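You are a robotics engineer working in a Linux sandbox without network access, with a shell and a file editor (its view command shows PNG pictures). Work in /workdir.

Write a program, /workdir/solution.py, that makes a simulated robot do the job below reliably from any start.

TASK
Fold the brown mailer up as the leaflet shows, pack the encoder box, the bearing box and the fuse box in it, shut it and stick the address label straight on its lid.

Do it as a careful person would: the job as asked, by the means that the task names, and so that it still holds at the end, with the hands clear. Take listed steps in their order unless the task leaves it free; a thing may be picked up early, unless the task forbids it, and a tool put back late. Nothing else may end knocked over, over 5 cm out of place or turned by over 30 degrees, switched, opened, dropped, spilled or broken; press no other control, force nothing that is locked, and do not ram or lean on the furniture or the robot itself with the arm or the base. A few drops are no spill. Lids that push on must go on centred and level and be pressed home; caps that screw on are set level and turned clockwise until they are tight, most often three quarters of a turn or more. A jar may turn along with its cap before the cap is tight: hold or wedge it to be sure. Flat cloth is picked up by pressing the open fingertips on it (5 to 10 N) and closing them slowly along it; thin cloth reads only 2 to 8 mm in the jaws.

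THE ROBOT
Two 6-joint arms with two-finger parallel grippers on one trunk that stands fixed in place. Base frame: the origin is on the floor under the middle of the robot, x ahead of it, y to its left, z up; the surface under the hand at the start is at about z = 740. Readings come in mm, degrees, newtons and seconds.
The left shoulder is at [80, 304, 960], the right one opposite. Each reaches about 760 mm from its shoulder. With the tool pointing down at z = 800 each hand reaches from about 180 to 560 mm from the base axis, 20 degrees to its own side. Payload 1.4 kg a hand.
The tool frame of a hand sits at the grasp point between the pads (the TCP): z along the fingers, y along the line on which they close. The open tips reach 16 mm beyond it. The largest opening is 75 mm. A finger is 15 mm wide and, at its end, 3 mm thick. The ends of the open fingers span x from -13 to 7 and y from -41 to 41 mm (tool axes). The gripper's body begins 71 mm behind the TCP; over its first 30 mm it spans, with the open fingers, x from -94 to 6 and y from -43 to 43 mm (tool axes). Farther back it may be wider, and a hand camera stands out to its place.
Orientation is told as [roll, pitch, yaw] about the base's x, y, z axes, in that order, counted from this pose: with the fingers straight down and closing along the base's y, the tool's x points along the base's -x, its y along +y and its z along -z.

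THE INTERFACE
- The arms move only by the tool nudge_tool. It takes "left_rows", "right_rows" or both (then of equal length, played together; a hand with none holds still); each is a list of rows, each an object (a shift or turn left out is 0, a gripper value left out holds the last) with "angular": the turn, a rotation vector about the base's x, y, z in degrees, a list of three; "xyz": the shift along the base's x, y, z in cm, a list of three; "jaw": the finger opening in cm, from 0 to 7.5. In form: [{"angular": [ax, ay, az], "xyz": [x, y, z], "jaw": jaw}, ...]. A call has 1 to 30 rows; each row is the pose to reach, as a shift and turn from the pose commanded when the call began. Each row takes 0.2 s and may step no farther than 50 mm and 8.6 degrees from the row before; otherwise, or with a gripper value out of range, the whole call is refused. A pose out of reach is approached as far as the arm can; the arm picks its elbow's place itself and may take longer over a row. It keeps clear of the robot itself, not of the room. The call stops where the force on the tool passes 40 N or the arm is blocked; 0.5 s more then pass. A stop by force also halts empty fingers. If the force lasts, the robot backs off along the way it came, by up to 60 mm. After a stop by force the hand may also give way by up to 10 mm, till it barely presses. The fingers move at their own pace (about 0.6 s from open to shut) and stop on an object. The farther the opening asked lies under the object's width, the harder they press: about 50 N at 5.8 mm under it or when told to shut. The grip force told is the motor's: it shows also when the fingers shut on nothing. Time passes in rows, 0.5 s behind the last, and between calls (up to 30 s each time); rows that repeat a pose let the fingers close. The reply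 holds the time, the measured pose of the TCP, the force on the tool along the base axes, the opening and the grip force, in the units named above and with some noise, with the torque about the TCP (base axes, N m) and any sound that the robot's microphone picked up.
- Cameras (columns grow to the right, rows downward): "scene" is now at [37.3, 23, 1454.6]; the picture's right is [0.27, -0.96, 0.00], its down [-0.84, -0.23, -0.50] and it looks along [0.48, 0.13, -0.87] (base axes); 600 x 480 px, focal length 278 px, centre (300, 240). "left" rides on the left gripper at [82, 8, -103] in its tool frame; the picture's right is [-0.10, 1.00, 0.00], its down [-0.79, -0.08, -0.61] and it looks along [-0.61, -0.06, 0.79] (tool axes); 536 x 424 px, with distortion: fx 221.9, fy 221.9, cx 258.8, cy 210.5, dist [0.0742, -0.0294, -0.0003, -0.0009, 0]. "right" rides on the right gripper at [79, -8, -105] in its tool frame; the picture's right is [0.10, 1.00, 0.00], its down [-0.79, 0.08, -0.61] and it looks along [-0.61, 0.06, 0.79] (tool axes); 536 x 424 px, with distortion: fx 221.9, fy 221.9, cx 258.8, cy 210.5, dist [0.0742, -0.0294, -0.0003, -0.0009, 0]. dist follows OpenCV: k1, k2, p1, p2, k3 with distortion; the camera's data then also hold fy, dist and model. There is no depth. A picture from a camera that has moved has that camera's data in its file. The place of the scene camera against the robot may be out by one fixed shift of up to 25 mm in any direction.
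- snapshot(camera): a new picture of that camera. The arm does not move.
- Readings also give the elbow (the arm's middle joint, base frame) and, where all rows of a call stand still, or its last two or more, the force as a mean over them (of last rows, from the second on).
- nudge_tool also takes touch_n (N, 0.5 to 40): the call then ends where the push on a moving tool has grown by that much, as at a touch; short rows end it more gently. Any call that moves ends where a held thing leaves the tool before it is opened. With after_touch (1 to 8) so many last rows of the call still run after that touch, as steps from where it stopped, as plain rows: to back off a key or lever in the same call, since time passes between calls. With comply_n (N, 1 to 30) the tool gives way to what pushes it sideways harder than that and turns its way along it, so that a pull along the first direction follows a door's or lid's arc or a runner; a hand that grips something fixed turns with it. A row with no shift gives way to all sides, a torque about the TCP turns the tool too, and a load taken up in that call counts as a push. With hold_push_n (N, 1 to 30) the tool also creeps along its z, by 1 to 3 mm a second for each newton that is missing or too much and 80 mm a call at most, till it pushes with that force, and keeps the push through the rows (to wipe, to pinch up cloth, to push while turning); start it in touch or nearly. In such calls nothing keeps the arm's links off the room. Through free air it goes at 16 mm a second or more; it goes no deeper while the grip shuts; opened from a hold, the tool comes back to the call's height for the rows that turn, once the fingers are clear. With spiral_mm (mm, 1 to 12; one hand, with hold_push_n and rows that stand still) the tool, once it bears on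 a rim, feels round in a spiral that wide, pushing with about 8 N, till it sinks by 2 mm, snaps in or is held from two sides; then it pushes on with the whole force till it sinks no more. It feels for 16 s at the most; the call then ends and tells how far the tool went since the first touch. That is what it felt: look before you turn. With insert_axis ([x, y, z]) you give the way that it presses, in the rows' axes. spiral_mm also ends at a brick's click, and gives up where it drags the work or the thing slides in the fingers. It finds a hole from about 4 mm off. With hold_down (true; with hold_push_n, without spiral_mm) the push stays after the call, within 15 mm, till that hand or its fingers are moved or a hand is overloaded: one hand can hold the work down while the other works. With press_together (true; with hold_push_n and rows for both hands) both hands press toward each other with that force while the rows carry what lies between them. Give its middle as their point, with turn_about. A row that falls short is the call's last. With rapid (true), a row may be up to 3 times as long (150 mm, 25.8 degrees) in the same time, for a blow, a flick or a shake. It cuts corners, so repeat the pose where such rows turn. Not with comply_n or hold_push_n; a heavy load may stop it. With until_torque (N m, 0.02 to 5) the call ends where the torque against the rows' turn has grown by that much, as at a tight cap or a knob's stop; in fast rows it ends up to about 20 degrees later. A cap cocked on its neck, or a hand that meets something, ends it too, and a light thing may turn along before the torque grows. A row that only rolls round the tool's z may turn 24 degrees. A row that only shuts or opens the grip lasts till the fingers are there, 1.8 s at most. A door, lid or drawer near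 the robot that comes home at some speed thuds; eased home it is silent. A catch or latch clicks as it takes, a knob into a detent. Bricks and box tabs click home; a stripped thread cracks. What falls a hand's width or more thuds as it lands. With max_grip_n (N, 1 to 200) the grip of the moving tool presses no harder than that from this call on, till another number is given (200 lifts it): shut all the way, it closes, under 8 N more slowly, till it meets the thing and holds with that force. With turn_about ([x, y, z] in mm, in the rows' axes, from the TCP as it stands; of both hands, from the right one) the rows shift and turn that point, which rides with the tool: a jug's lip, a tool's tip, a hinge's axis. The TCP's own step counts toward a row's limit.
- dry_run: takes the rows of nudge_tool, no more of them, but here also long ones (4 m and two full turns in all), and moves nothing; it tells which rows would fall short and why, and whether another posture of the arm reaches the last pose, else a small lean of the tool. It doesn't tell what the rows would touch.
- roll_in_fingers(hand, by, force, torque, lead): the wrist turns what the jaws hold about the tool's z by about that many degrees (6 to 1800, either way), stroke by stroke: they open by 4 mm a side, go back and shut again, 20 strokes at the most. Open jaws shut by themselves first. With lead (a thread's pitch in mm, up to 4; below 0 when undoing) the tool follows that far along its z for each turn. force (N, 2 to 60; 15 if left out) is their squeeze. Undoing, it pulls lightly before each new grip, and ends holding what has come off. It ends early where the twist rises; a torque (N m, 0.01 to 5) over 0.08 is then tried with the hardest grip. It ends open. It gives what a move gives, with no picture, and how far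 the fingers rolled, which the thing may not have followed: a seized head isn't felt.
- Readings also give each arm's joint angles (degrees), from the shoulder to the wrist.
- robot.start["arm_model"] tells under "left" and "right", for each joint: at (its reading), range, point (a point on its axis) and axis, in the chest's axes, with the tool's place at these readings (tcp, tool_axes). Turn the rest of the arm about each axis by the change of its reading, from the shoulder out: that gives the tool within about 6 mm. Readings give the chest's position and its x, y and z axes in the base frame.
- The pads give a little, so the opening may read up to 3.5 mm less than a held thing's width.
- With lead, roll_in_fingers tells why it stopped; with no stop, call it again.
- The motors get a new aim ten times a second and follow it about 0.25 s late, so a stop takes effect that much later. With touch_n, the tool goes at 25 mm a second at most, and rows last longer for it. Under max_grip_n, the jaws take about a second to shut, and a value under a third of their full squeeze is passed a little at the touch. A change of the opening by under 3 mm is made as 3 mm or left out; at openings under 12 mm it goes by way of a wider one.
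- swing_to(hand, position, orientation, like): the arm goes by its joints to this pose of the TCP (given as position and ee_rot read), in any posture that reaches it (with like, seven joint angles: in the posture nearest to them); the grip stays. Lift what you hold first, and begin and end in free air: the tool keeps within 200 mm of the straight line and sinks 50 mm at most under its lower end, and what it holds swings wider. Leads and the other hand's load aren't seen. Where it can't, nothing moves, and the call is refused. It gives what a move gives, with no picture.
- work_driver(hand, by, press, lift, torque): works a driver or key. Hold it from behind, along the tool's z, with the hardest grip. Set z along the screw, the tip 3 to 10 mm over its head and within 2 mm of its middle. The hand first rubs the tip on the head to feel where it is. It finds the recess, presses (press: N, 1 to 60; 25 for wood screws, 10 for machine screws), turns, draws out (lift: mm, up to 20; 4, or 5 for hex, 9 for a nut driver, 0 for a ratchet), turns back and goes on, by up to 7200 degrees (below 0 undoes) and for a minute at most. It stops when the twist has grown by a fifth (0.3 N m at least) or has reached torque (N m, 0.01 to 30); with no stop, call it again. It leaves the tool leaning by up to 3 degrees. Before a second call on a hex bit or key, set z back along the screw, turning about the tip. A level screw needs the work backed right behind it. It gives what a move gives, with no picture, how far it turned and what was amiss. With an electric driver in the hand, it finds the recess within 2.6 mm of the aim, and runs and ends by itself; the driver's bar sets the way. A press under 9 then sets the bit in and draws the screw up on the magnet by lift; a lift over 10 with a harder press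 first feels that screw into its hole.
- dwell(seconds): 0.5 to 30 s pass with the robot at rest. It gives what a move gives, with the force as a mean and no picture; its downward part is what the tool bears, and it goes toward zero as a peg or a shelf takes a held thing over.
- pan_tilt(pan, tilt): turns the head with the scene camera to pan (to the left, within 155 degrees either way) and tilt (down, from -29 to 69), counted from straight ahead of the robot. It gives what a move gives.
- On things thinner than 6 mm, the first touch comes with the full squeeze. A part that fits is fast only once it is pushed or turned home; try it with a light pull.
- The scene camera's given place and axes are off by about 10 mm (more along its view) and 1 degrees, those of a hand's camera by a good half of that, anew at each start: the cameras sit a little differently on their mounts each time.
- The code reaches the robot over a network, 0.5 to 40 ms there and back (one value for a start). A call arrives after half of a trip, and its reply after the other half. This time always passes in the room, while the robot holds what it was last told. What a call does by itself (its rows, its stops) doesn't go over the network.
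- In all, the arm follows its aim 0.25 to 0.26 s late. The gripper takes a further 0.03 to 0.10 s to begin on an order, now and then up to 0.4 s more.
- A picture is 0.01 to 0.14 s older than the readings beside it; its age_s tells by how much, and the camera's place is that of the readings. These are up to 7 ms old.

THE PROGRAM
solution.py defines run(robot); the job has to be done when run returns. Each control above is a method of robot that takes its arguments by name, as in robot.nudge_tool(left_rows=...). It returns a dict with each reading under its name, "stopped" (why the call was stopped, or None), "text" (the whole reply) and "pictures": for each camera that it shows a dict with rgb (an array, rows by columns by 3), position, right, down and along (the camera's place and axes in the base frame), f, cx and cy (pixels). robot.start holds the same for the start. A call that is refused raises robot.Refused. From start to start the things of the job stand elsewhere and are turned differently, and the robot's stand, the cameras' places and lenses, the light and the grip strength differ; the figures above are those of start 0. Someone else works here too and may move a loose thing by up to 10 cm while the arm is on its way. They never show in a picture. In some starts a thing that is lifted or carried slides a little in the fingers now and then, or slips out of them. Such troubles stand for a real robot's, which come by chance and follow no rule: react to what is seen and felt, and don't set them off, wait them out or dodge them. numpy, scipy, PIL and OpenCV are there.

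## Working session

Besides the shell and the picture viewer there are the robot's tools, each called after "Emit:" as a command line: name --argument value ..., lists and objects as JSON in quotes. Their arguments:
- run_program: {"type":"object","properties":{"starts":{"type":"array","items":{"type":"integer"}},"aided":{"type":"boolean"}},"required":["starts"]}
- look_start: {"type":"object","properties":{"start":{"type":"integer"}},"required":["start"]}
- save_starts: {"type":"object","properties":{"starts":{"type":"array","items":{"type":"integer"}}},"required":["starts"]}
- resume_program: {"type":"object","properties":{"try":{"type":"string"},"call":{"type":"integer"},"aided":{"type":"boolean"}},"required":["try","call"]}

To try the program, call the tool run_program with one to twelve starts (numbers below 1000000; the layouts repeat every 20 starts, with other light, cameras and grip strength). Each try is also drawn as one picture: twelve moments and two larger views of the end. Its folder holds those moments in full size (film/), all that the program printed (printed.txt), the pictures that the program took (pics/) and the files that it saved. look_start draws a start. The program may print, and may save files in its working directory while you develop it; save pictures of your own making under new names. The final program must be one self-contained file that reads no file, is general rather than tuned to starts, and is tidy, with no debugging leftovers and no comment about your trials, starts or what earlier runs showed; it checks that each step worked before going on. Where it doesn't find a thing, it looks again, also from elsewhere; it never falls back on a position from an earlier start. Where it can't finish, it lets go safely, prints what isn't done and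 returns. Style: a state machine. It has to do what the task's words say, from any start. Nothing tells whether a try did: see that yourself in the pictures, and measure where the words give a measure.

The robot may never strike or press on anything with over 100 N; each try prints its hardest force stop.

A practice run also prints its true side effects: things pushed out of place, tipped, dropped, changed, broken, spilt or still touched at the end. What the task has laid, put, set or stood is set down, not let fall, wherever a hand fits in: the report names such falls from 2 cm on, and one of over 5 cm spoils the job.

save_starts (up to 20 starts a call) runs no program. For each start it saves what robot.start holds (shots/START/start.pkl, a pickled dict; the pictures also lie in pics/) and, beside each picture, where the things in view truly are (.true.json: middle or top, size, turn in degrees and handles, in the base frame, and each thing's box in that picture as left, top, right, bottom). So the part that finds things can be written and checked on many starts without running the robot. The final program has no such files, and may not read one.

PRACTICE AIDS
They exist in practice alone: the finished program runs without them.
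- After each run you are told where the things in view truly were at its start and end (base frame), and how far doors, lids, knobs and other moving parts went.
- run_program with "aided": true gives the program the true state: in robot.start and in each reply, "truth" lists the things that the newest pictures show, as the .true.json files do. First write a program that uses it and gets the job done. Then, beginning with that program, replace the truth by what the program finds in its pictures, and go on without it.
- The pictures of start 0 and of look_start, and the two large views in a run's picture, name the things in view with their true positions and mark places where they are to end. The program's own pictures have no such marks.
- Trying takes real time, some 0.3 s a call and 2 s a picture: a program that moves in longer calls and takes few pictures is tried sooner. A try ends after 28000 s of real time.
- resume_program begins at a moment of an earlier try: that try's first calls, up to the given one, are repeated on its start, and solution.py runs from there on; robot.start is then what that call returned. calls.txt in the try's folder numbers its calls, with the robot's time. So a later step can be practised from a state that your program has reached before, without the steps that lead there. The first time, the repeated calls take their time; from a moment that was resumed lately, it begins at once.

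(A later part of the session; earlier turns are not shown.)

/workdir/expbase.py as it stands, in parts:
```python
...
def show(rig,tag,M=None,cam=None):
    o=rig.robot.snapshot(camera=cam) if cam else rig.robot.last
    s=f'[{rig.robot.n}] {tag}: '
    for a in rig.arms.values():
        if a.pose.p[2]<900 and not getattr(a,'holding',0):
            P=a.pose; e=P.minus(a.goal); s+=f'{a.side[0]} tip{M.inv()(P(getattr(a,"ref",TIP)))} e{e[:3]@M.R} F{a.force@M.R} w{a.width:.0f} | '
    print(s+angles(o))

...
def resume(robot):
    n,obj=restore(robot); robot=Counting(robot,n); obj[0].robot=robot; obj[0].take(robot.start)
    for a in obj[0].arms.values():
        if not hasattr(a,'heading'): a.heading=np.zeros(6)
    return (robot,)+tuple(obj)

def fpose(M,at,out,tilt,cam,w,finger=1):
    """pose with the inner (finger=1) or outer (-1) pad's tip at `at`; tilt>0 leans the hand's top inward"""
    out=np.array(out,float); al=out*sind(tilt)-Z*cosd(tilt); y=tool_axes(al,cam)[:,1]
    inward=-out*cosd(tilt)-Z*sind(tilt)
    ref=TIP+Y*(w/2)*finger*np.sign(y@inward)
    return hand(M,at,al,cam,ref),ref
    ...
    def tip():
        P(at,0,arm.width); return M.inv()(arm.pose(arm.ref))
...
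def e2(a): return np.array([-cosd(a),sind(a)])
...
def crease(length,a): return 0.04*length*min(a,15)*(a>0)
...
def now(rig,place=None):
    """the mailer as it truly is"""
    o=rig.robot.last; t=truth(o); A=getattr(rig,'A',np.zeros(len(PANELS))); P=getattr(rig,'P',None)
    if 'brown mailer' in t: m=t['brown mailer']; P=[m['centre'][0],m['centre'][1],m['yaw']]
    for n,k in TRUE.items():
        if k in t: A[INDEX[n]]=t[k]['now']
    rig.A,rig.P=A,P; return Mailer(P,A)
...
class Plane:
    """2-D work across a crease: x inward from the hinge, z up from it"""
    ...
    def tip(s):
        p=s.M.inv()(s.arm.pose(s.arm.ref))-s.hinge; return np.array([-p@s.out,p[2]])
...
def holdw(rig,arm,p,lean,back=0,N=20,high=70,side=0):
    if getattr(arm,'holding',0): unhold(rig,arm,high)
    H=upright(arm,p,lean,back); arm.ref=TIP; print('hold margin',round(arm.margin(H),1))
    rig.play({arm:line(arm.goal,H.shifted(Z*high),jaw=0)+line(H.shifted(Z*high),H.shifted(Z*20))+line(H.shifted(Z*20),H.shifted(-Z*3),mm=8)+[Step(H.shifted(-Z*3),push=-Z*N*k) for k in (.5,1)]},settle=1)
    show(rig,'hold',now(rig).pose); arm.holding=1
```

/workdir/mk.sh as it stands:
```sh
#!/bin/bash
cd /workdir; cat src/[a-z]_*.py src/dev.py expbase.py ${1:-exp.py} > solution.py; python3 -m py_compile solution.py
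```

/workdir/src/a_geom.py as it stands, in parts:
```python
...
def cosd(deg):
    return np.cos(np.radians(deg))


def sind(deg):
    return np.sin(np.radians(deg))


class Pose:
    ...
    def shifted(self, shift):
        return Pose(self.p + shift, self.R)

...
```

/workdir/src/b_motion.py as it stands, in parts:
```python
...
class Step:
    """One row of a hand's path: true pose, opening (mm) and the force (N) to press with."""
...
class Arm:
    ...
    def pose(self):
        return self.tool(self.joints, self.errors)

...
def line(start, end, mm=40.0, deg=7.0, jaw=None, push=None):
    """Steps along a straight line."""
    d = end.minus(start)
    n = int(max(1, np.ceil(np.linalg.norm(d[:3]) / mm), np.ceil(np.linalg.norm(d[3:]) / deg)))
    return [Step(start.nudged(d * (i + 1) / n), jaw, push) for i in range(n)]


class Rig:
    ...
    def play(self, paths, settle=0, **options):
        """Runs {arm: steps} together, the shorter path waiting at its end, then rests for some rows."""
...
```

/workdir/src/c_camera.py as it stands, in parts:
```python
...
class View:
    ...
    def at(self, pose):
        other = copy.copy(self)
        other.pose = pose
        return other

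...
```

```bash
cd /workdir && cat expbase.py
```

```text
TIP=np.array([1.,0,16])
def hand(M,at,along,cam,ref=TIP):
    R=M.R@tool_axes(along,cam); return Pose(M(at)-R@ref,R)
def quick_cal(rig,blank):
    park={a:Pose([330,-a.link.sign*330,930],from_rpy([0,-10,0])) for a in rig.arms.values()}
    rig.play({a:line(a.goal,park[a]) for a in park}); S=[]
    for a in park:
        s=-a.link.sign
        for yaw,tx,ty,d in ((0,0,0,290),(-45,0,-25,230),(-100,15,0,290),(-90,-30,-15,200),(-20,-35,0,230),(30,0,-15,260),(0,-10,10,190)):
            R=turn([tx*s,ty,0])@turn(Z*s*yaw)@FINGERS_DOWN
            cam=blank.pose([0,30,0])-R@unit([-.3,0,.95])*d; P=Pose(cam-R@[82,0,-103],R)
            P.p[2]=max(P.p[2],815)
            while a.margin(P)<4: P=Pose(P.p+unit(a.link.root-P.p)*[3,3,0],turn(np.cross(P.R[:,2],unit((P.p-a.link.root)*[1,1,0])))@P.R)
            rig.go(a,P,settle=2); v=rig.look(a); v.doubt=np.array([12.]*3+[4.]*3); S.append(Sighting(a,v,blank))
        rig.go(a,park[a],settle=0)
        a.cast=float(np.median([x.view.cast for x in S if x.arm is a]))
    print([x.agreeing for x in S])
    B,e=calibrate(list(park),[x for x in S if x.agreeing>70],blank); print('cal',B.place,e)
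    for a in park: print(a.errors)
    return B
def to_truth(rig,B,M):
    """re-gauges the calibration so that the blank lies where the truth says"""
    G=M*B.pose.inv()
    for a in rig.arms.values():
        T=G*a.root(a.errors); a.errors[9:12]=rotvec(T.R); a.errors[6:9]=T(a.link.root)-a.link.root; a.goal=a.pose
def show(rig,tag,M=None,cam=None):
    o=rig.robot.snapshot(camera=cam) if cam else rig.robot.last
    s=f'[{rig.robot.n}] {tag}: '
    for a in rig.arms.values():
        if a.pose.p[2]<900 and not getattr(a,'holding',0):
            P=a.pose; e=P.minus(a.goal); s+=f'{a.side[0]} tip{M.inv()(P(getattr(a,"ref",TIP)))} e{e[:3]@M.R} F{a.force@M.R} w{a.width:.0f} | '
    print(s+angles(o))

def touch(rig,arm,P,depth=7):
    """P: pose at which the tip should just touch. returns height error"""
    rig.play({arm:line(arm.goal,P.shifted(Z*6))+line(P.shifted(Z*6),P.shifted(-Z*depth),mm=5)},settle=1)
    dz=arm.pose.p[2]-P.p[2]
    if dz<-depth+4: rig.go(arm,P.shifted(-Z*(depth+6)),mm=4,settle=1); dz=arm.pose.p[2]-P.p[2]
    return dz+.3

def resume(robot):
    n,obj=restore(robot); robot=Counting(robot,n); obj[0].robot=robot; obj[0].take(robot.start)
    for a in obj[0].arms.values():
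        if not hasattr(a,'heading'): a.heading=np.zeros(6)
    return (robot,)+tuple(obj)

def fpose(M,at,out,tilt,cam,w,finger=1):
    """pose with the inner (finger=1) or outer (-1) pad's tip at `at`; tilt>0 leans the hand's top inward"""
    out=np.array(out,float); al=out*sind(tilt)-Z*cosd(tilt); y=tool_axes(al,cam)[:,1]
    inward=-out*cosd(tilt)-Z*sind(tilt)
    ref=TIP+Y*(w/2)*finger*np.sign(y@inward)
    return hand(M,at,al,cam,ref),ref
LOG=[]
_send=Rig.send
def _logged(self,rows,options):
    ok=_send(self,rows,options)
    if ok:
        for a in rows[0]: LOG.append((a.side,a.link.inverse(a.command),a.q.copy(),a.force.copy(),np.array(self.reply[a.side+'_ft_torque']),a.heading.copy(),a.goal.p.copy()))
        pickle.dump(LOG,open('log.pkl','wb'))
    return ok
Rig.send=_logged
def straddle(rig,arm,M,at,out,cam,T,w0=75,W=20,G=9):
    W=-Z*W; at=np.array(at,float)
    def P(at,t,w):
        p,arm.ref=fpose(M,at,out,t,cam,w); return p
    def tip():
        P(at,0,arm.width); return M.inv()(arm.pose(arm.ref))
    rig.play({arm:line(arm.goal,P(at+Z*30,0,w0),jaw=w0)},settle=2)
    rig.go(arm,P(at-Z*6,0,w0),mm=5,settle=1); at=tip(); rig.play({arm:[Step(P(at,0,w0),push=W*k) for k in (.4,.7,.7)]})
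    rig.play({arm:[Step(arm.goal,jaw=0,push=W*.7)]*3},settle=4,max_grip_n=G)
    w=arm.width; p=tip(); show(rig,'squeezed',M)
    rig.play({arm:[Step(P(p,t,w),push=W) for t in np.linspace(3,T,int(T/3.3))]},settle=1); show(rig,'tilt',M)
    rig.play({arm:[Step(P(p,T,w),jaw=min(75,w+10),push=W*.3)]*2+line(P(p,T,w),P(p+Z*45,T*.7,w),mm=15)},max_grip_n=200)
    arm.ref=TIP

def press(rig,arm,H,N=20,jaw=70,**k):
    rig.play({arm:line(arm.goal,H.shifted(Z*30),jaw=jaw)+line(H.shifted(Z*30),H.shifted(-Z*6),mm=9)+[Step(H.shifted(-Z*3),push=-Z*N)]},settle=1,**k)
def e2(a): return np.array([-cosd(a),sind(a)])
def chainP(t1,t2,r): return 73*e2(t1)+7*e2(t1+t2/2)+r*e2(t1+t2)
def retreat(rig,arm,d=90,**k):
    rig.go(arm,arm.goal.shifted(-arm.goal.R[:,2]*d),**k)
def crease(length,a): return 0.04*length*min(a,15)*(a>0)
def follow(rig,paths,rows=4,most=8,tag=None,M=None,keep=False,**k):
    n=max(map(len,paths.values()))
    for a in paths:
        if not keep: a.load=np.zeros(3)
    for first in range(0,n,rows):
        part={a:[Step(s.pose,s.jaw,a.load+s.push) for s in st[min(first,len(st)-1):first+rows]] for a,st in paths.items()}
        if not rig.play(part,settle=1,**k): return False
        for a in paths:
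            q=a.joints_for(a.goal); give=np.degrees(a.link.jacobian(q).T/STIFFNESS[:,None])
            a.load=a.load+0.7*np.linalg.lstsq(np.r_[give,0.1*np.eye(3)],np.r_[q-a.q,0,0,0],rcond=None)[0]
            a.load*=min(1,most/max(np.linalg.norm(a.load),1e-6))
        if tag: show(rig,f'{tag}{first+rows} load{list(paths)[0].load@M.R}',M)
    return True

PARK=lambda a:Pose([330,-a.link.sign*330,930],from_rpy([0,-10,0]))
def now(rig,place=None):
    """the mailer as it truly is"""
    o=rig.robot.last; t=truth(o); A=getattr(rig,'A',np.zeros(len(PANELS))); P=getattr(rig,'P',None)
    if 'brown mailer' in t: m=t['brown mailer']; P=[m['centre'][0],m['centre'][1],m['yaw']]
    for n,k in TRUE.items():
        if k in t: A[INDEX[n]]=t[k]['now']
    rig.A,rig.P=A,P; return Mailer(P,A)
TRUE={('wall',-1):'front wall',('wall',1):'back wall','lid':'lid','tuck':'tuck flap'}
for s_,n_ in((-1,'left'),(1,'right')): TRUE.update({('outer',s_):n_+' outer wall',('top',s_):n_+' wall top',('inner',s_):n_+' inner wall',('ear',s_,-1):n_+' front ear',('ear',s_,1):n_+' back ear',('wing',s_):n_+' lid wing'})
class Flap:
    def __init__(s,rig,arm,M,hinge,out,L,length,cam,jaw=60):
        s.rig,s.arm,s.M,s.hinge,s.out,s.L,s.length,s.cam,s.jaw=rig,arm,M,np.array(hinge,float),np.array(out,float),L,length,cam,jaw
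    def P(s,r,a,z=0,t=4,inw=0):
        p,s.arm.ref=fpose(s.M,s.hinge+r*(s.out*cosd(a)+Z*sind(a))+Z*z-s.out*inw,s.out,-t,s.cam,s.jaw,-1); return p
    def W(s,a,f,n): return s.M.R@(-s.out*(f*cosd(a)+n*sind(a))+Z*(n*cosd(a)-f*sind(a)))
    def crack(s,top=45,F=6):
        rig,arm,P,W,L,M=s.rig,s.arm,s.P,s.W,s.L,s.M; z0=-2.7
        rig.play({arm:line(arm.goal,P(L+5,0,50),jaw=s.jaw)+line(P(L+5,0,50),P(L+5,0,10),mm=20)},settle=1)
        rig.play({arm:line(arm.goal,P(L+5,0,z0),mm=5)+[Step(P(L+5,0,z0),push=W(0,0,-4))]},settle=1); show(rig,'down',M)
        rig.play({arm:[Step(P(L+2,0,z0),push=W(0,F*.5,-4)),Step(P(L,0,z0),push=W(0,F,-3)),Step(P(L,0,z0),push=W(0,F,-2)),Step(P(L,0,z0),push=W(0,F,-1))]},settle=1); show(rig,'edge',M)
        inw=np.clip((M.inv()(arm.pose(arm.ref))-s.hinge)@-s.out+L,-3,6)
        arc=lambda a:Step(P(L,a,z0*cosd(a),inw=inw),push=W(a,F,crease(s.length,a)/L))
        A=np.linspace(4,top,12)
        for i in (0,6): rig.play({arm:[arc(a) for a in A[i:i+6]]},settle=1); show(rig,f'lift{A[i+5]:.0f}',M)
        a=top*.6
        rig.play({arm:[Step(P(L,a,z0,inw=inw),push=W(a,F/3,0)),Step(P(L+10,a*.7,z0,inw=inw))]},settle=1); show(rig,'off',M)
    def raise_(s,a0,top,t=18,deep=12):
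        rig,arm,P,W,L,M=s.rig,s.arm,s.P,s.W,s.L,s.M
        d=min(deep,L*sind(a0)-1.5-0)
        def arc(a):
            k=np.interp(a+t,[80,105],[0,1])
            edge=P(L,a,-d*cosd(t)-1.5,t,inw=d*sind(t)-1.5*sind(a)); face=P(L-deep,a,-1.5*cosd(a),t,inw=-1.5*sind(a))
            return Step(edge.toward(face,k),push=W(a,2*(1-k),crease(s.length,a)/(L-deep*k)))
        S=arc(a0).pose
        rig.play({arm:line(arm.goal,S.shifted(M.R@s.out*9),mm=10,jaw=s.jaw)+line(S.shifted(M.R@s.out*9),S,mm=4)},settle=1); show(rig,'under',M)
        follow(rig,{arm:[arc(a) for a in np.linspace(a0+3,top,int((top-a0)/6))]},rows=5,tag='raise',M=M)

def pinch_wall(rig,arm,M,s,e,f0,t0,t1,a=26,h=35,grip=20):
    """e: -1 front, +1 back; tilt>0: hand's top toward the robot"""
    def P(phi,du=0):
        t=t0+e*(phi-f0)
        c=np.array([s*(85+du),e*(46.5+h*cosd(phi)-a*sind(phi)),-1.5+h*sind(phi)+a*cosd(phi)]); arm.ref=np.array([-1.,0,9])
        return hand(M,c,[0,sind(t),-cosd(t)],-Y,arm.ref)
    S=P(f0); top=f0+abs(t1-t0); A=P(f0,6); A=A.shifted(-A.R[:,2]*55)
    rig.play({arm:line(arm.goal,A,jaw=50)+line(A,P(f0,4),mm=15)+[Step(S)]},settle=1); show(rig,'over ear',M)
    rig.play({arm:[Step(S,jaw=0)]},settle=4,max_grip_n=grip); show(rig,'pinched',M)
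    follow(rig,{arm:[Step(P(f)) for f in np.linspace(f0+4,top,12)]},rows=6,tag='wall',M=M)
    rig.play({arm:[Step(arm.goal,jaw=30)]*3+line(arm.goal,arm.goal.shifted(-arm.goal.R[:,2]*60),mm=20)},settle=1,max_grip_n=200); show(rig,'free',M)
def curl(rig,arm,M,s,start,key,r=44):
    def step(t1,t2,t,w,share):
        a=t1+t2; b=max(a,96-t); p=chainP(t1,t2,71.4)-(71.4-r)*e2(b)-3*np.array([sind(b),cosd(b)]); n1=np.array([sind(t1),cosd(t1)])
        w=float(np.clip(w*(1-share)+share*((p@n1+1.5)/sind(t1+t)-1.5),0,75))
        P,arm.ref=fpose(M,[s*(88.2-p[0]),0,max(p[1]-1.5,2)],s*X,-t,-Y,w+3); return Step(P,jaw=w)
    key=np.array([(*start,key[0][2],0,0)]+key,float); S=step(*key[0]).pose; A=S.shifted(M.R@[s*30,0,2])
    rig.play({arm:line(arm.goal,A.shifted(Z*70+M.R@[s*20,0,0]),jaw=0)+line(A.shifted(Z*70+M.R@[s*20,0,0]),A,mm=25)+line(A,S,mm=10)},settle=1); show(rig,'behind',M)
    for k0,k1 in zip(key,key[1:]):
        rig.play({arm:[step(*(k0+(k1-k0)*x)) for x in np.arange(1,6)/5]},settle=1); show(rig,f'curl{k1}',M)

class Plane:
    """2-D work across a crease: x inward from the hinge, z up from it"""
    def __init__(s,rig,arm,M,hinge,out,cam=-Y):
        s.rig,s.arm,s.M,s.hinge,s.out,s.cam=rig,arm,M,np.array([hinge[0],hinge[1],-1.5]),np.array(out,float),cam
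    def P(s,xz,t,w):
        p,s.arm.ref=fpose(s.M,s.hinge-s.out*xz[0]+Z*xz[1],s.out,-t,s.cam,w,-1); return p
    def W(s,f): return s.M.R@(-s.out*f[0]+Z*f[1])
    def tip(s):
        p=s.M.inv()(s.arm.pose(s.arm.ref))-s.hinge; return np.array([-p@s.out,p[2]])
    def lift(s,L,length,top,w=60,F=6,deep=14,tilt=18,t0=4):
        rig,arm,P,W,M=s.rig,s.arm,s.P,s.W,s.M; n=lambda a:e2(a+90); z0=-1.2
        at=lambda r,z:P((-r,z),t0,w)
        rig.play({arm:line(arm.goal,at(L+14,95),jaw=w)+line(at(L+14,95),at(L+5,12),mm=25)},settle=1)
        rig.play({arm:line(arm.goal,at(L+5,z0),mm=5)+[Step(at(L+5,z0),push=W((0,-4)))]},settle=1); show(rig,'down',M)
        rig.play({arm:[Step(at(L+2,z0),push=W((F*.5,-4)))]+[Step(at(L,z0),push=W((F,-k))) for k in (3,2,1)]},settle=1); show(rig,'edge',M)
        L=L-np.clip(s.tip()[0]+L,-3,6)
        def arc(a):
            k=np.interp(a,[55,95],[0,1]); t=np.interp(a,[30,80],[t0,tilt])
            return Step(P(e2(a)*(L-deep*k)+n(a)*(z0-.3*k),t,w),push=W(-e2(a)*F*(1-k)+n(a)*crease(length,a)/(L-deep*k)))
        A=np.r_[np.arange(4,min(top,40),4.),np.linspace(40,top,int((top-40)/6)+1)]
        for i in range(0,len(A),6): rig.play({arm:[arc(a) for a in A[i:i+6]]},settle=1); show(rig,f'lift{A[i:i+6][-1]:.0f}',M)
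        return arc
    def close(s,t1,t2,r=50):
        rig,arm,P,W,M=s.rig,s.arm,s.P,s.W,s.M
        def st(a,t,d,w,gap=0):
            # the outer pad touches the wall's top corner, tip d past it
            c=73*e2(a)-1.5*e2(a+90); f=np.array([sind(t),-cosd(t)]); y=np.array([cosd(t),sind(t)])
            return Step(P(c+f*d-y*gap,t,w),jaw=w)
        t=min(45,90-t1)
        S=st(t1,t,-45,60,5).pose
        rig.play({arm:line(arm.goal,S.shifted(Z*40),jaw=60)+line(S.shifted(Z*40),S,mm=20)},settle=1); show(rig,'ready',M)
        keys=np.array([(t1,t,-45,60,5),(t1,t,12,60,4),(t1+10,min(45,80-t1),18,60,0),(65,27,25,58,0),(90,2,32,56,0),(90,1,45,36,0),(90,0,52,12,0)],float)
        for k0,k1 in zip(keys,keys[1:]):
            rig.play({arm:[st(*(k0+(k1-k0)*x)) for x in np.arange(1,6)/5]},settle=1); show(rig,f'close{k1}',M)
        if r==0: return st
        rig.play({arm:[Step(arm.goal,jaw=0)]},settle=3,max_grip_n=30); show(rig,'pinch',M,arm.side)
        rig.play({arm:[Step(arm.goal,jaw=30)]*2},settle=1,max_grip_n=200); show(rig,'open',M)
        rig.go(arm,arm.goal.shifted(Z*90),mm=20,settle=1); show(rig,'free',M,arm.side)
    def grab(s,L,w,F=6,t0=4,high=95):
        rig,arm,P,W,M=s.rig,s.arm,s.P,s.W,s.M; z0=-1.2
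        at=lambda r,z:P((-r,z),t0,w)
        rig.play({arm:line(arm.goal,at(L+14,high),jaw=w)+line(at(L+14,high),at(L+7,12),mm=25)},settle=1)
        rig.play({arm:line(arm.goal,at(L+7,z0),mm=5)+[Step(at(L+7,z0),push=W((0,-4)))]},settle=1); show(rig,'down',M)
        rig.play({arm:[Step(at(L+4,z0),push=W((F*.4,-3))),Step(at(L+1,z0),push=W((F*.7,-3)))]+[Step(at(L,z0),push=W((F,-k))) for k in (3,2,1)]},settle=1); show(rig,'edge',M)
        return np.clip(s.tip()[0]+L,-3,6)
    def curl(s,keys,w=45):
        rig,arm,P,W,M=s.rig,s.arm,s.P,s.W,s.M; n=lambda a:e2(a+90)
        inw=s.grab(151.3,w)
        def st(t1,t2,deep,t,F):
            a=t1+t2
            return Step(P(73*e2(t1)+(78.3-deep-inw)*e2(a)-1.3*n(a),t,w),push=W(-e2(a)*F+n(a)*min(a/25,1)*.7))
        keys=np.array([(0,0,0,4,6)]+keys,float)
        for k0,k1 in zip(keys,keys[1:]):
            rig.play({arm:[st(*(k0+(k1-k0)*x)) for x in np.arange(1,6)/5]},settle=1); show(rig,f'curl{k1}',M)
    def crack(s,L,length,top,w=45,F=6):
        rig,arm,P,W,M=s.rig,s.arm,s.P,s.W,s.M; n=lambda a:e2(a+90)
        L=L-s.grab(L,w)
        arc=lambda a:Step(P(e2(a)*L-n(a)*1.2,4,w),push=W(-e2(a)*F+n(a)*crease(length,a)/L))
        rig.play({arm:[arc(a) for a in np.linspace(4,top,int(top/4))]},settle=1); show(rig,f'lift{top}',M)
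        a=top*.6
        rig.play({arm:[Step(P(e2(a)*L-n(a)*1.2,4,w),push=W(-e2(a)*F/3)),Step(P(e2(a*.7)*(L+10),4,w)),Step(P(e2(a*.7)*(L+25),4,w))]},settle=1); show(rig,'off',M)
    def sweep(s,keys,approach=True):
        """closed fingers: (angle, radius, tilt) of the tip behind a flap"""
        rig,arm,P,W,M=s.rig,s.arm,s.P,s.W,s.M; n=lambda a:e2(a+90)
        st=lambda a,r,t:Step(P(np.maximum(e2(a)*r-n(a)*4.5,[-999,2.5]),t,0),jaw=0)
        keys=np.array(keys,float); S=st(*keys[0]).pose
        if approach: rig.play({arm:line(arm.goal,S.shifted(Z*25),jaw=0)+line(S.shifted(Z*25),S,mm=10)},settle=1); show(rig,'behind',M)
        for k0,k1 in zip(keys,keys[1:]):
            rig.play({arm:[st(*(k0+(k1-k0)*x)) for x in np.arange(1,6)/5]},settle=1); show(rig,f'sweep{k1}',M)
def hold(rig,arm,M,u,v,lean,back=0,N=20,jaw=0,high=100):
    """presses with the closed tips; lean: top toward the arm's own side; back: top toward the robot"""
    R=M.R@turn(Y*lean*arm.link.sign)@turn(X*back)@tool_axes(-Z,-Y); H=Pose(M([u,v,0])-R@TIP,R)
    if getattr(arm,'holding',0): rig.play({arm:[Step(arm.pose)]+line(arm.pose,arm.pose.shifted(Z*high))})
    print('hold margin',round(arm.margin(H),1)); arm.holding=0; arm.ref=TIP
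    rig.play({arm:line(arm.goal,H.shifted(Z*high),jaw=jaw)+line(H.shifted(Z*high),H.shifted(Z*20))+line(H.shifted(Z*20),H.shifted(-Z*4),mm=8)+[Step(H.shifted(-Z*3),push=-Z*N)]},settle=1)
    show(rig,'hold',M); arm.holding=1
def curl2(s,keys,d,w=45,F=1.5):
    rig,arm,P,W,M=s.rig,s.arm,s.P,s.W,s.M; n=lambda a:e2(a+90)
    inw=s.grab(151.3,w,F=4,high=25)
    def st(t1,t2,deep,t,F):
        a=t1+t2; k=np.interp(a,[60,95],[0,1])
        c=73*e2(t1)+(78.3-inw-deep*k)*e2(a)-1.5*n(a)+d*(1-k)*np.array([sind(t),-cosd(t)])
        return Step(P(np.maximum(c,[-999,-1.2]),t,w),push=W(-e2(a)*F+n(a)*min(a/25,1)*.7))
    keys=np.array([(0,4,0,4,4)]+keys,float)
    for k0,k1 in zip(keys,keys[1:]):
        rig.play({arm:[st(*(k0+(k1-k0)*x)) for x in np.arange(1,5)/4]},settle=1); show(rig,f'curl{k1}',M)
def vclose(s,t1,t2,r=48,end=12):
    rig,arm,P,W,M=s.rig,s.arm,s.P,s.W,s.M
    def st(a,t,d,w,gap=0):
        c=73*e2(a)-1.5*e2(a+90); f=np.array([sind(t),-cosd(t)]); y=np.array([cosd(t),sind(t)])
        return Step(P(c+f*d-y*gap,t,w),jaw=w)
    t=45; w=54
    # the inner tip swings in on an arc about the top hinge
    def arc(b):
        d=r*sind(b-90-t); gap=w-r*cosd(b-90-t); return (t1,t,d,w,gap)
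    b0=t1+t2-25
    S=st(*arc(b0)).pose
    rig.play({arm:line(arm.goal,S.shifted(Z*60+M.R@s.out*15),jaw=w)+line(S.shifted(Z*60+M.R@s.out*15),S,mm=20)},settle=1); show(rig,'ready',M)
    keys=np.array([arc(b0),arc((b0+148)/2),arc(148),(t1+10,45,20,w,0),(65,27,25,56,0),(90,2,32,56,0),(90,1,45,36,0),(90,0,52,end,0)],float)
    for k0,k1 in zip(keys,keys[1:]):
        rig.play({arm:[st(*(k0+(k1-k0)*x)) for x in np.arange(1,6)/5]},settle=1); show(rig,f'close{k1}',M)
    return st
def unhold(rig,arm,high=70):
    rig.play({arm:[Step(arm.pose)]+line(arm.pose,arm.pose.shifted(Z*high))}); arm.holding=0
def spin(rig,arm,m,to,N=10,yaw0=0,at=(0,0)):
    G=Pose([*at,0],turn(Z*yaw0))*Pose(-tool_axes(-Z,-Y)@TIP,tool_axes(-Z,-Y)); H=m.pose*G; arm.ref=TIP
    rig.play({arm:line(arm.goal,H.shifted(Z*60),jaw=75)+line(H.shifted(Z*60),H.shifted(Z*15))+line(H.shifted(Z*15),H.shifted(-Z*2),mm=6)+[Step(H.shifted(-Z*2),push=-Z*N)]},settle=1); show(rig,'on',m.pose)
    T=flat_pose(to[0],to[1],743,to[2]); d=T.minus(m.pose)
    n=int(max(abs(d[5])/5,np.linalg.norm(d[:3])/12))+1
    print('margins',[round(arm.margin(m.pose.nudged(d*k)*G)) for k in (0,.5,1)])
    steps=[Step((m.pose.nudged(d*(k+1)/n)*G).shifted(-Z*2),push=-Z*N+d[:3]/max(np.linalg.norm(d[:3]),30)*N*.4) for k in range(n)]
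    for i in range(0,n,7): rig.play({arm:steps[i:i+7]},settle=1); show(rig,'spin',T); print('   hand yaw',round((arm.pose*G.inv()).yaw,1))
    unhold(rig,arm); show(rig,'off',T)
def pivot_wall(rig,arm,M,s,e,f0,top,t0,t1,a=30,h=45,grip=8,deep=4):
    """e: -1 front, +1 back; tilt>0: hand's top toward the robot"""
    def P(phi,du=0):
        t=np.interp(phi,[f0,top],[t0,t1])
        c=np.array([s*(85+du),e*(46.5+h*cosd(phi)-a*sind(phi)),-1.5+h*sind(phi)+a*cosd(phi)]); arm.ref=np.array([1.,0,16-deep])
        return hand(M,c,[0,sind(t),-cosd(t)],-Y,arm.ref)
    S=P(f0); A=P(f0,10); A=A.shifted(-A.R[:,2]*45)
    print('margins',[round(arm.margin(P(x))) for x in (f0,top/2,top)])
    rig.play({arm:line(arm.goal,A,jaw=50)+line(A,P(f0,6),mm=15)+[Step(S)]},settle=1); show(rig,'over ear',M)
    rig.play({arm:[Step(S,jaw=0)]},settle=5,max_grip_n=grip); show(rig,'pinched',M); print(arm.squeeze)
    r=np.hypot(a,h); b=np.degrees(np.arctan2(a,h))
    W=lambda f:M.R@np.array([0,-e*sind(f+b),cosd(f+b)])*min(f/15,1)*140/r
    follow(rig,{arm:[Step(P(f),push=W(f)) for f in np.linspace(f0+4,top,20)]},rows=4,tag='wall',M=M,most=5)
    rig.play({arm:[Step(arm.pose)]*2+[Step(arm.pose,jaw=30)]*2+line(arm.pose,arm.pose.shifted(-arm.pose.R[:,2]*60),mm=20)},settle=1,max_grip_n=200); show(rig,'free',M)
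DEEP=cv2.distanceTransform((PANEL_MAP>=0).astype('u1'),cv2.DIST_L2,5)/2
def depth(p): i=np.clip((np.asarray(p)[...,:2]+300)*2,0,1199).astype(int); return DEEP[i[...,1],i[...,0]]
def upright(arm,p,lean=10,back=8):
    R=turn(X*lean*arm.link.sign)@turn(-Y*back)@FINGERS_DOWN; return Pose(p-R@TIP,R)
def drag(rig,m,to,N=7):
    T=flat_pose(to[0],to[1],743,to[2]); d=T.minus(m.pose); n=int(max(abs(d[5])/5,np.linalg.norm(d[:3])/14))+1
    way=[m.pose.nudged(d*k/n) for k in range(n+1)]
    g=np.array([(u,v,0) for u in range(-230,231,10) for v in range(-110,271,10)],float); g=g[depth(g)>16]
    mid=way[n//2]; c=mid([0,25,0]); pts={}
    for a in (rig.left,rig.right):
        want=c+Y*-a.link.sign*125; want[0]=np.clip(want[0],330,430)
        pts[a]=g[np.argmin(np.linalg.norm(mid(g)-want,axis=1))]; a.ref=TIP
    tr={a:[upright(a,w(pts[a])) for w in way] for a in pts}
    print('drag',list(pts.values()),[round(min(a.margin(p) for p in tr[a])) for a in tr])
    rig.play({a:line(a.goal,t[0].shifted(Z*70),jaw=0) for a,t in tr.items()})
    rig.play({a:line(a.goal,t[0].shifted(Z*12))+line(t[0].shifted(Z*12),t[0].shifted(-Z*2),mm=6)+[Step(t[0].shifted(-Z*2),push=-Z*N)] for a,t in tr.items()},settle=1)
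    rig.play({a:[Step(q.shifted(-Z*2),push=-Z*N+unit(q.p-p.p)*N*.5) for p,q in zip(t,t[1:])] for a,t in tr.items()},settle=1); show(rig,'dragged',T)
    rig.play({a:[Step(a.pose,push=-Z*N)]*2+[Step(a.pose)]+line(a.pose,a.pose.shifted(Z*70)) for a in tr}); show(rig,'off',T)
def holdw(rig,arm,p,lean,back=0,N=20,high=70,side=0):
    if getattr(arm,'holding',0): unhold(rig,arm,high)
    H=upright(arm,p,lean,back); arm.ref=TIP; print('hold margin',round(arm.margin(H),1))
    rig.play({arm:line(arm.goal,H.shifted(Z*high),jaw=0)+line(H.shifted(Z*high),H.shifted(Z*20))+line(H.shifted(Z*20),H.shifted(-Z*3),mm=8)+[Step(H.shifted(-Z*3),push=-Z*N*k) for k in (.5,1)]},settle=1)
    show(rig,'hold',now(rig).pose); arm.holding=1
```

```bash
cd /workdir && cat src/e_fit.py && cat exp.py && cat vt.py && ls runs | tail -5 && ls runs/051_start4
```

```text
# ------------------------------------------------- fitting it to the pictures

PIXEL_NOISE = 2.0       # of one border point, allowing for the errors that its neighbours share


def doubts(shift=0.0, yaw=0.0, angles=()):
    """The spread of the mailer's place and of the named creases' angles."""
    doubt = np.r_[shift, shift, yaw, np.zeros(len(PANELS))]
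    for name in angles:
        doubt[3 + INDEX[name]] = angles[name]
    return doubt


def slopes(function, x, step=0.05):
    value = function(x)
    return value, np.column_stack([(function(x + step * way) - value) / step for way in np.eye(len(x))])


def robust_step(misses, J, x, spread, scale):
    """The change of x that best removes the misses, outliers aside, and the information it rests on."""
    change = np.zeros(len(x))
    for _ in range(6):
        weight = 1 / (1 + ((misses + J @ change) / scale) ** 2)
        information = J.T @ (J * weight[:, None])
        change = -np.linalg.solve(information + np.diag(spread ** -2.0), J.T @ (misses * weight) + x / spread ** 2)
    return change, information


class Fit:
    """Lays the mailer onto some views, each unknown held near its guess by its spread."""

    def __init__(self, views, guess, doubt):
        self.given, self.guess, self.free = views, guess, np.nonzero(doubt)[0]
        self.spread = np.concatenate([doubt[self.free]] + [view.doubt for view in views])
        self.x = np.zeros(len(self.spread))
        self.search()
        for reach in (9, 6, 4, 3):
            self.refine(reach)
        self.mailer, self.views = self.state(self.x)

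    def state(self, x):
        change = np.zeros(3 + len(PANELS))
        change[self.free] = x[:len(self.free)]
        nudges = x[len(self.free):].reshape(-1, 6)
        return self.guess.changed(change), [v.at(v.pose.nudged(six)) for v, six in zip(self.given, nudges)]

    def search(self):
        """Tries the doubtful unknowns one by one for the silhouette that holds the most card."""
        votes = [view.card() for view in self.given]

        def score(x):
            mailer, views = self.state(x)
            held = sum(vote[mailer.silhouette(view)].sum() for vote, view in zip(votes, views))
            return held - 5 * ((x / self.spread) ** 2).sum()

        best = score(self.x)
        for share in (0.8, 0.4, 0.2, 0.1):
            for i in np.nonzero(self.spread * share > 0.7)[0]:
                tries = [self.x + np.eye(len(self.x))[i] * self.spread[i] * share * k for k in (-3, -2, -1, 1, 2, 3)]
                scores = [score(x) for x in tries]
                if max(scores) > best:
                    best, self.x = max(scores), tries[int(np.argmax(scores))]

    def refine(self, reach):
        mailer, views = self.state(self.x)
        expected = [Contour(view, mailer) for view in views]
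        self.expected = sum(len(c.index) for c in expected)
        self.contours = [c.match(view, reach) for c, view in zip(expected, views)]

        def misses(x):
            mailer, views = self.state(x)
            return np.concatenate([c.misses(v, mailer) * c.weight for c, v in zip(self.contours, views)]) / PIXEL_NOISE

        value, J = slopes(misses, self.x)
        change, self.information = robust_step(value, J, self.x, self.spread, reach / 4 / PIXEL_NOISE)
        self.x = self.x + change
        self.agreeing = int((np.abs(value + J @ change) * PIXEL_NOISE < 1).sum())

    def spread_left(self):
        """How uncertain the mailer's place and angles still are."""
        variance = np.diag(np.linalg.inv(self.information + np.diag(self.spread ** -2.0)))
        left = np.zeros(3 + len(PANELS))
        left[self.free] = np.sqrt(variance[:len(self.free)])
        return left


# --------------------------------------------------------------- calibration

FINGER_CORNERS = np.array([[5.1, -39.6, 16], [5.1, 39.6, 16]])      # the open fingers' points as their camera sees them


def find_fingertip(view, near):
    """The pixel of a dark finger's point near an expected pixel, or NaN."""
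    x0, y0 = np.round(near).astype(int) - [30, 35]
    patch = cv2.resize(view.light[y0:y0 + 75, x0:x0 + 60], None, fx=4, fy=4, interpolation=cv2.INTER_CUBIC)
    dark, bright = np.percentile(patch[-40:], 15), np.percentile(patch[:60], 50)
    labels = cv2.connectedComponents((patch < (dark + bright) / 2).astype(np.uint8))[1]
    roots = labels[-1][labels[-1] > 0]
    if bright > 1.8 * dark and len(roots):
        ys, xs = np.nonzero(labels == np.bincount(roots).argmax())
        top = ys.min()
        if top >= 4 and np.ptp(xs[ys < top + 30]) <= 70:
            return (np.array([xs[ys < top + 8].mean(), top - 0.5]) + 0.5) / 4 - 0.5 + [x0, y0]
    return np.full(2, np.nan)


class Sighting:
    """Where a hand's camera was against the flat blank, and how well the picture tells it."""

    def __init__(self, arm, view, blank):
        self.arm, self.joints, self.view = arm, view.joints, view
        fit = Fit([view], blank, doubts())
        self.camera, self.agreeing = blank.pose.inv() * fit.views[0].pose, fit.agreeing
        spread = np.linalg.inv(fit.information + 1e-4 * np.eye(6)) + np.diag([0.3] * 3 + [0.06] * 3) ** 2
        self.weight = np.linalg.cholesky(np.linalg.inv(spread)).T
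        expected = view.at(arm.mount.nudged(arm.errors[12:])).project(FINGER_CORNERS)
        self.tips = np.array([find_fingertip(view, pixel) for pixel in expected])

    def misses(self, errors, blank):
        tips = self.view.at(self.arm.mount.nudged(errors[12:])).project(FINGER_CORNERS) - self.tips
        pose = self.arm.camera(self.joints, errors).minus(blank.pose * self.camera)
        return np.r_[self.weight @ pose, np.nan_to_num(tips).ravel() / 1.5]


def calibrate(arms, sightings, blank):
    """Sets the arms' errors to agree with the sightings; returns the blank's place and the typical miss."""
    spread = np.r_[30, 30, 10, np.tile(ERROR_SPREAD, len(arms))]
    errors = lambda x: dict(zip(arms, x[3:].reshape(len(arms), -1) + USUAL_ERRORS))

    def misses(x):
        placed, each = Mailer(blank.place + x[:3]), errors(x)
        return np.concatenate([s.misses(each[s.arm], placed) for s in sightings])

    x = np.zeros(len(spread))
    for scale in (50, 10, 3, 2):
        value, J = slopes(misses, x)
        x = x + robust_step(value, J, x, spread, scale)[0]
    for arm in arms:
        arm.errors = errors(x)[arm]
    return Mailer(blank.place + x[:3]), float(np.median(np.abs(misses(x).reshape(-1, 10)[:, :6])))
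def run(robot):
    robot,rig,*M=resume(robot); L,R=rig.left,rig.right; M=M[0]
    drag(rig,now(rig),(375,45,-47))
    drag(rig,now(rig),(375,55,0))
    save((rig,M),rig,'spun')
    show(rig,'look',now(rig).pose,'scene')
from solution import *
import json,time,sys
def lv(f):
    f=f.replace('.png','').replace('.json',''); d=json.load(open(f+'.json')); d['rgb']=cv2.imread(f+'.png')[...,::-1].copy(); return View(d)
def last(k=-1): return sorted(glob.glob('/workdir/runs/*'))[k]
def sheet(ims,cols,out='v/a.png',scale=1):
    h=max(i.shape[0] for i in ims); w=max(i.shape[1] for i in ims)
    ims=[np.pad(i,((0,h-i.shape[0]),(0,w-i.shape[1]),(0,0))) for i in ims]
    while len(ims)%cols: ims.append(ims[0]*0)
    S=np.vstack([np.hstack(ims[i:i+cols]) for i in range(0,len(ims),cols)])
    cv2.imwrite(out,cv2.resize(S,None,fx=scale,fy=scale,interpolation=cv2.INTER_AREA if scale<1 else cv2.INTER_CUBIC)[...,::-1])
def gam(i,g=.7): return (255*(i/255.)**g).astype('u1')
def pic(f,crop=(130,90,470,360)):
    im=gam(cv2.imread(f)[...,::-1])
    if 'scene' in f: im=cv2.resize(im[crop[1]:crop[3],crop[0]:crop[2]],(536,424),interpolation=cv2.INTER_CUBIC)
    else: im=im[::-1,::-1]
    im=np.ascontiguousarray(im); cv2.putText(im,os.path.basename(f)[:-4],(4,416),0,.55,(255,255,0),2); return im
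if __name__=='__main__':
    # vt.py run from to [cols] [scale]
    a=sys.argv; d=last() if a[1]=='.' else glob.glob(f'/workdir/runs/{a[1]}*')[0]
    fs=[f for f in sorted(glob.glob(d+'/pics/*.png'),key=lambda f:int(os.path.basename(f).split('_')[0])) if int(a[2])<=int(os.path.basename(f).split('_')[0])<=int(a[3])]
    print(len(fs)); sheet([pic(f) for f in fs],int(a[4]) if len(a)>4 else 3,scale=float(a[5]) if len(a)>5 else .8)
def tru(s):
    o={}
    for c in('left','right','scene'):
        d=json.load(open(f'/workdir/shots/{s}/pics/000_{c}.true.json')); o.update({t['name']:t for t in d['things']})
    return o
047_start4
048_start4
049_start4
050_start4
051_start4
calls.txt
ck_39_spun.pkl
film
film.png
log.pkl
pics
printed.txt
solution.py
```

View /workdir/start0/pics/000_scene.png

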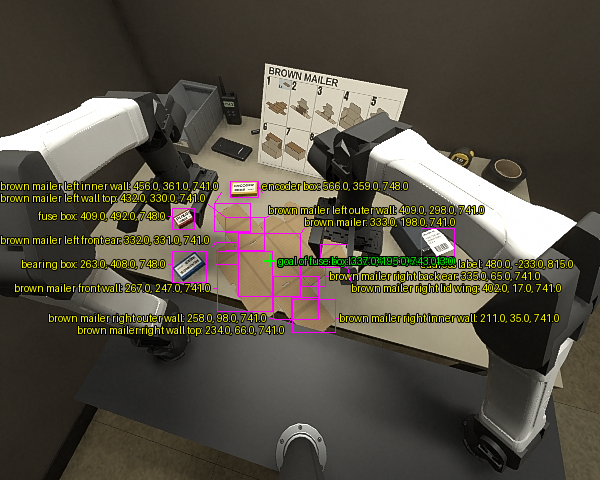

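```bash
cd /workdir && cat >> expbase.py <<'EOF'
def scoop(s,L,length,keys,F=4,t0=10,high=40,rows=5,w=0):
    """closed fingers. keys: (angle, overlap past the edge, depth down the face, tilt, preload)"""
    rig,arm,W,M=s.rig,s.arm,s.W,s.M; n=lambda a:e2(a+90)
    def P(xz,t):
        p,arm.ref=fpose(M,s.hinge-s.out*xz[0]+Z*xz[1],s.out,-t,s.cam,6 if w==0 else w,1 if w==0 else -1); return p
    z0=-1.5+(6 if w==0 else 3)*sind(t0); at=lambda r,z=z0-.5:P((-r,z),t0)
    rig.play({arm:line(arm.goal,at(L+14,high),jaw=w)+line(at(L+14,high),at(L+7,12),mm=25)},settle=1)
    rig.play({arm:line(arm.goal,at(L+7),mm=5)+[Step(at(L+7),push=W((0,-4)))]},settle=1); show(rig,'down',M)
    rig.play({arm:[Step(at(L+4),push=W((F*.4,-3))),Step(at(L+1),push=W((F*.7,-3)))]+[Step(at(L),push=W((F,-k))) for k in (3,2,1)]},settle=1); show(rig,'edge',M)
    L=L-np.clip(s.tip()[0]+L,-3,6)
    def st(a,d,deep,t,F):
        c=(L-deep)*e2(a)-1.5*n(a)+d*np.array([sind(t),-cosd(t)])
        return Step(P(np.maximum(c,[-999,z0-.5]),t),push=W(-e2(a)*F+n(a)*crease(length,a)/(L-deep)))
    keys=np.array([(0,0,0,t0,F)]+keys,float)
    for k0,k1 in zip(keys,keys[1:]):
        if not rig.play({arm:[st(*(k0+(k1-k0)*x)) for x in np.arange(1,rows+1)/rows]},settle=1): raise SystemExit
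        show(rig,f'scoop{k1}',M)
    return st
EOF
cat > exp.py <<'EOF'
def run(robot):
    robot,rig,*M=resume(robot); L,R=rig.left,rig.right
    M=now(rig).pose
    holdw(rig,L,M([0,25,0]),35)
    p=Plane(rig,R,M,(30,-46.5),-Y,cam=-X)
    st=scoop(p,72.5,170,[(8,0,0,10,11),(20,0,0,10,10),(35,3,0,12,6),(60,12,0,25,2),(90,0,16,30,0),(112,0,14,25,0)],F=11)
    rig.play({R:[st(a,0,14,25,0) for a in (100,85,70,55,40)]+line(st(40,0,14,25,0).pose,st(40,0,14,25,0).pose.shifted(Z*40-M.R[:,1]*40))},settle=1); show(rig,'off',M,'scene')
EOF
./mk.sh
```

```text
(no output)
```

Emit:
resume_program --try "051_start4" --call 39 --aided true

```text
start 4: the program ran to its end; ended at 85 s after 12 calls; force stops 0; side effects: parcel is still touched; picture: runs/052_start4/film.png
truly, at the start (base frame, mm): brown mailer middle [381.0, 39.0, 741.0], turned -94.0 degrees; encoder box middle [578.0, 373.0, 748.0], turned 28.0 degrees; brown mailer inside top [385.0, 39.0, 743.0], turned -94.0 degrees; bearing box middle [576.0, 457.0, 748.0], turned 180.0 degrees; fuse box middle [517.0, 258.0, 748.0], turned -120.0 degrees; address label middle [377.0, -287.0, 815.0], turned -67.0 degrees; label feeder middle [420.0, -268.0, 777.0], turned -67.0 degrees; brown mailer right inner wall middle [368.0, -165.0, 741.0], turned to -0.0 degrees (shut 90.0, open 0.0); brown mailer right wall top middle [371.0, -126.0, 741.0], turned to -0.0 degrees (shut 90.0, open 0.0); brown mailer right outer wall middle [373.0, -86.0, 741.0], turned to -0.0 degrees (shut 90.0, open 0.0); brown mailer right front ear middle [293.0, -61.0, 741.0], turned to -0.0 degrees (shut 90.0, open 0.0); brown mailer right back ear middle [456.0, -71.0, 741.0], turned to 0.0 degrees (shut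 90.0, open 0.0); brown mailer left inner wall middle [394.0, 242.0, 741.0], turned to -0.0 degrees (shut 90.0, open 0.0); brown mailer right lid wing middle [537.0, -74.0, 741.0], turned to 0.0 degrees (shut 90.0, open 0.0)
truly, at the end (base frame, mm): brown mailer middle [379.0, 59.0, 741.0], turned -12.0 degrees; encoder box middle [578.0, 373.0, 748.0], turned 28.0 degrees; brown mailer inside top [380.0, 63.0, 743.0], turned -12.0 degrees; bearing box middle [576.0, 457.0, 748.0], turned 180.0 degrees; fuse box middle [408.0, 365.0, 748.0], turned -173.0 degrees; address label middle [377.0, -287.0, 815.0], turned -67.0 degrees; brown mailer back wall middle [397.0, 140.0, 741.0], turned to 0.0 degrees (shut 90.0, open 0.0); brown mailer front wall middle [361.0, -22.0, 741.0], turned to -0.0 degrees (shut 90.0, open 0.0); brown mailer left back ear middle [294.0, 161.0, 742.0], turned to 0.6 degrees (shut 90.0, open 0.0); brown mailer right back ear middle [500.0, 116.0, 742.0], turned to 0.2 degrees (shut 90.0, open 0.0); brown mailer lid middle [415.0, 220.0, 742.0], turned to 0.0 degrees (shut 90.0, open 0.0); brown mailer right front ear middle [465.0, -43.0, 742.0], turned to 0.2 degrees (shut 90.0, open 0.0); brown mailer left outer wall middle [257.0, 86.0, 742.0], turned to 0.0 degrees (shut 90.0, open 0.0); brown mailer right outer wall middle [501.0, 32.0, 742.0], turned to 0.1 degrees (shut 90.0, open 0.0); brown mailer left front ear middle [259.0, 2.0, 742.0], turned to 0.4 degrees (shut 90.0, open 0.0); brown mailer left lid wing middle [313.0, 240.0, 742.0], turned to 0.4 degrees (shut 90.0, open 0.0)
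truly, parts that move: brown mailer right inner wall turns from 90 (shut) to 0 (open) degrees: -0 at the start, -0 to -0 on the way, -0 at the end; brown mailer right wall top turns from 90 (shut) to 0 (open) degrees: -0 at the start, -0 to 0.2 on the way, 0 at the end; brown mailer right outer wall turns from 90 (shut) to 0 (open) degrees: -0 at the start, -0 to 0.1 on the way, 0.1 at the end; brown mailer right front ear turns from 90 (shut) to 0 (open) degrees: -0 at the start, -0 to 0.2 on the way, 0.2 at the end; brown mailer right back ear turns from 90 (shut) to 0 (open) degrees: 0 at the start, 0 to 0.2 on the way, 0.2 at the end; brown mailer left inner wall turns from 90 (shut) to 0 (open) degrees: -0 at the start, -0 to -0 on the way, 0 at the end; brown mailer right lid wing turns from 90 (shut) to 0 (open) degrees: 0 at the start, 0 to 0 on the way, 0 at the end; brown mailer left wall top turns from 90 (shut) to 0 (open) degrees: -0 at the start, -0 to -0 on the way, -0 at the end
restored /workdir/runs/051_start4/ck_39_spun.pkl 0.2
hold margin 53.3
[40] hold: l tip[ 1.  27.5  2.5] e[1.6 1.4 5.5] F[-2.3  1.5 24.2] w0 | r tip[ 72.7 -71.2  78.7] e[2.3 2.5 9.8] F[-0.4 -0.1 -0.8] w0 | M[379, 59, 741] -13 t0 
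[42] down: r tip[  28.9 -128.    -3.5] e[-1.  -1.8 -1.1] F[1.9 0.4 7.5] w0 | M[379, 59, 741] -13 t0 
[43] edge: r tip[ 41.3 -61.4  18.1] e[10.8 54.5 19.1] F[-1.6 -1.9 -0.5] w0 | M[379, 59, 741] -12 t0 
[44] scoop[ 8.  0.  0. 10. 11.]: r tip[ 51.2 -52.3  30.8] e[20.3 56.9 22.8] F[ 0.6 -1.2 -3.6] w0 | M[379, 59, 741] -12 t0 
[45] scoop[20.  0.  0. 10. 10.]: r tip[ 41.  -50.   39.7] e[10.4 56.3 18.3] F[ 0.3 -1.2 -2.1] w0 | M[379, 59, 741] -12 t0 
[46] scoop[35.  3.  0. 12.  6.]: r tip[ 32.  -61.   42.2] e[ 1.9 38.2  8.7] F[ 0.5  1.9 -3.5] w0 | M[379, 59, 741] -12 t0 
[47] scoop[60. 12.  0. 25.  2.]: r tip[ 29.1 -67.4  46.1] e[-0.9  8.4  1.5] F[ 4.   4.6 -1.1] w0 | M[379, 59, 741] -12 t0 
[48] scoop[90.  0. 16. 30.  0.]: r tip[ 30.2 -42.5  53.2] e[0.3 5.1 3.8] F[-3.4 -3.5  1.1] w0 | M[379, 59, 741] -12 t0 
[49] scoop[112.   0.  14.  25.   0.]: r tip[ 31.9 -22.9  50.5] e[1.8 5.  2.5] F[-3.  -3.8  0.9] w0 | M[379, 59, 741] -12 t0 
[51] off: r tip[  31.4 -125.7   77. ] e[1.3 1.8 5.8] F[ 2.1  2.2 -0.9] w0 | M[379, 59, 741] -12 t0
```

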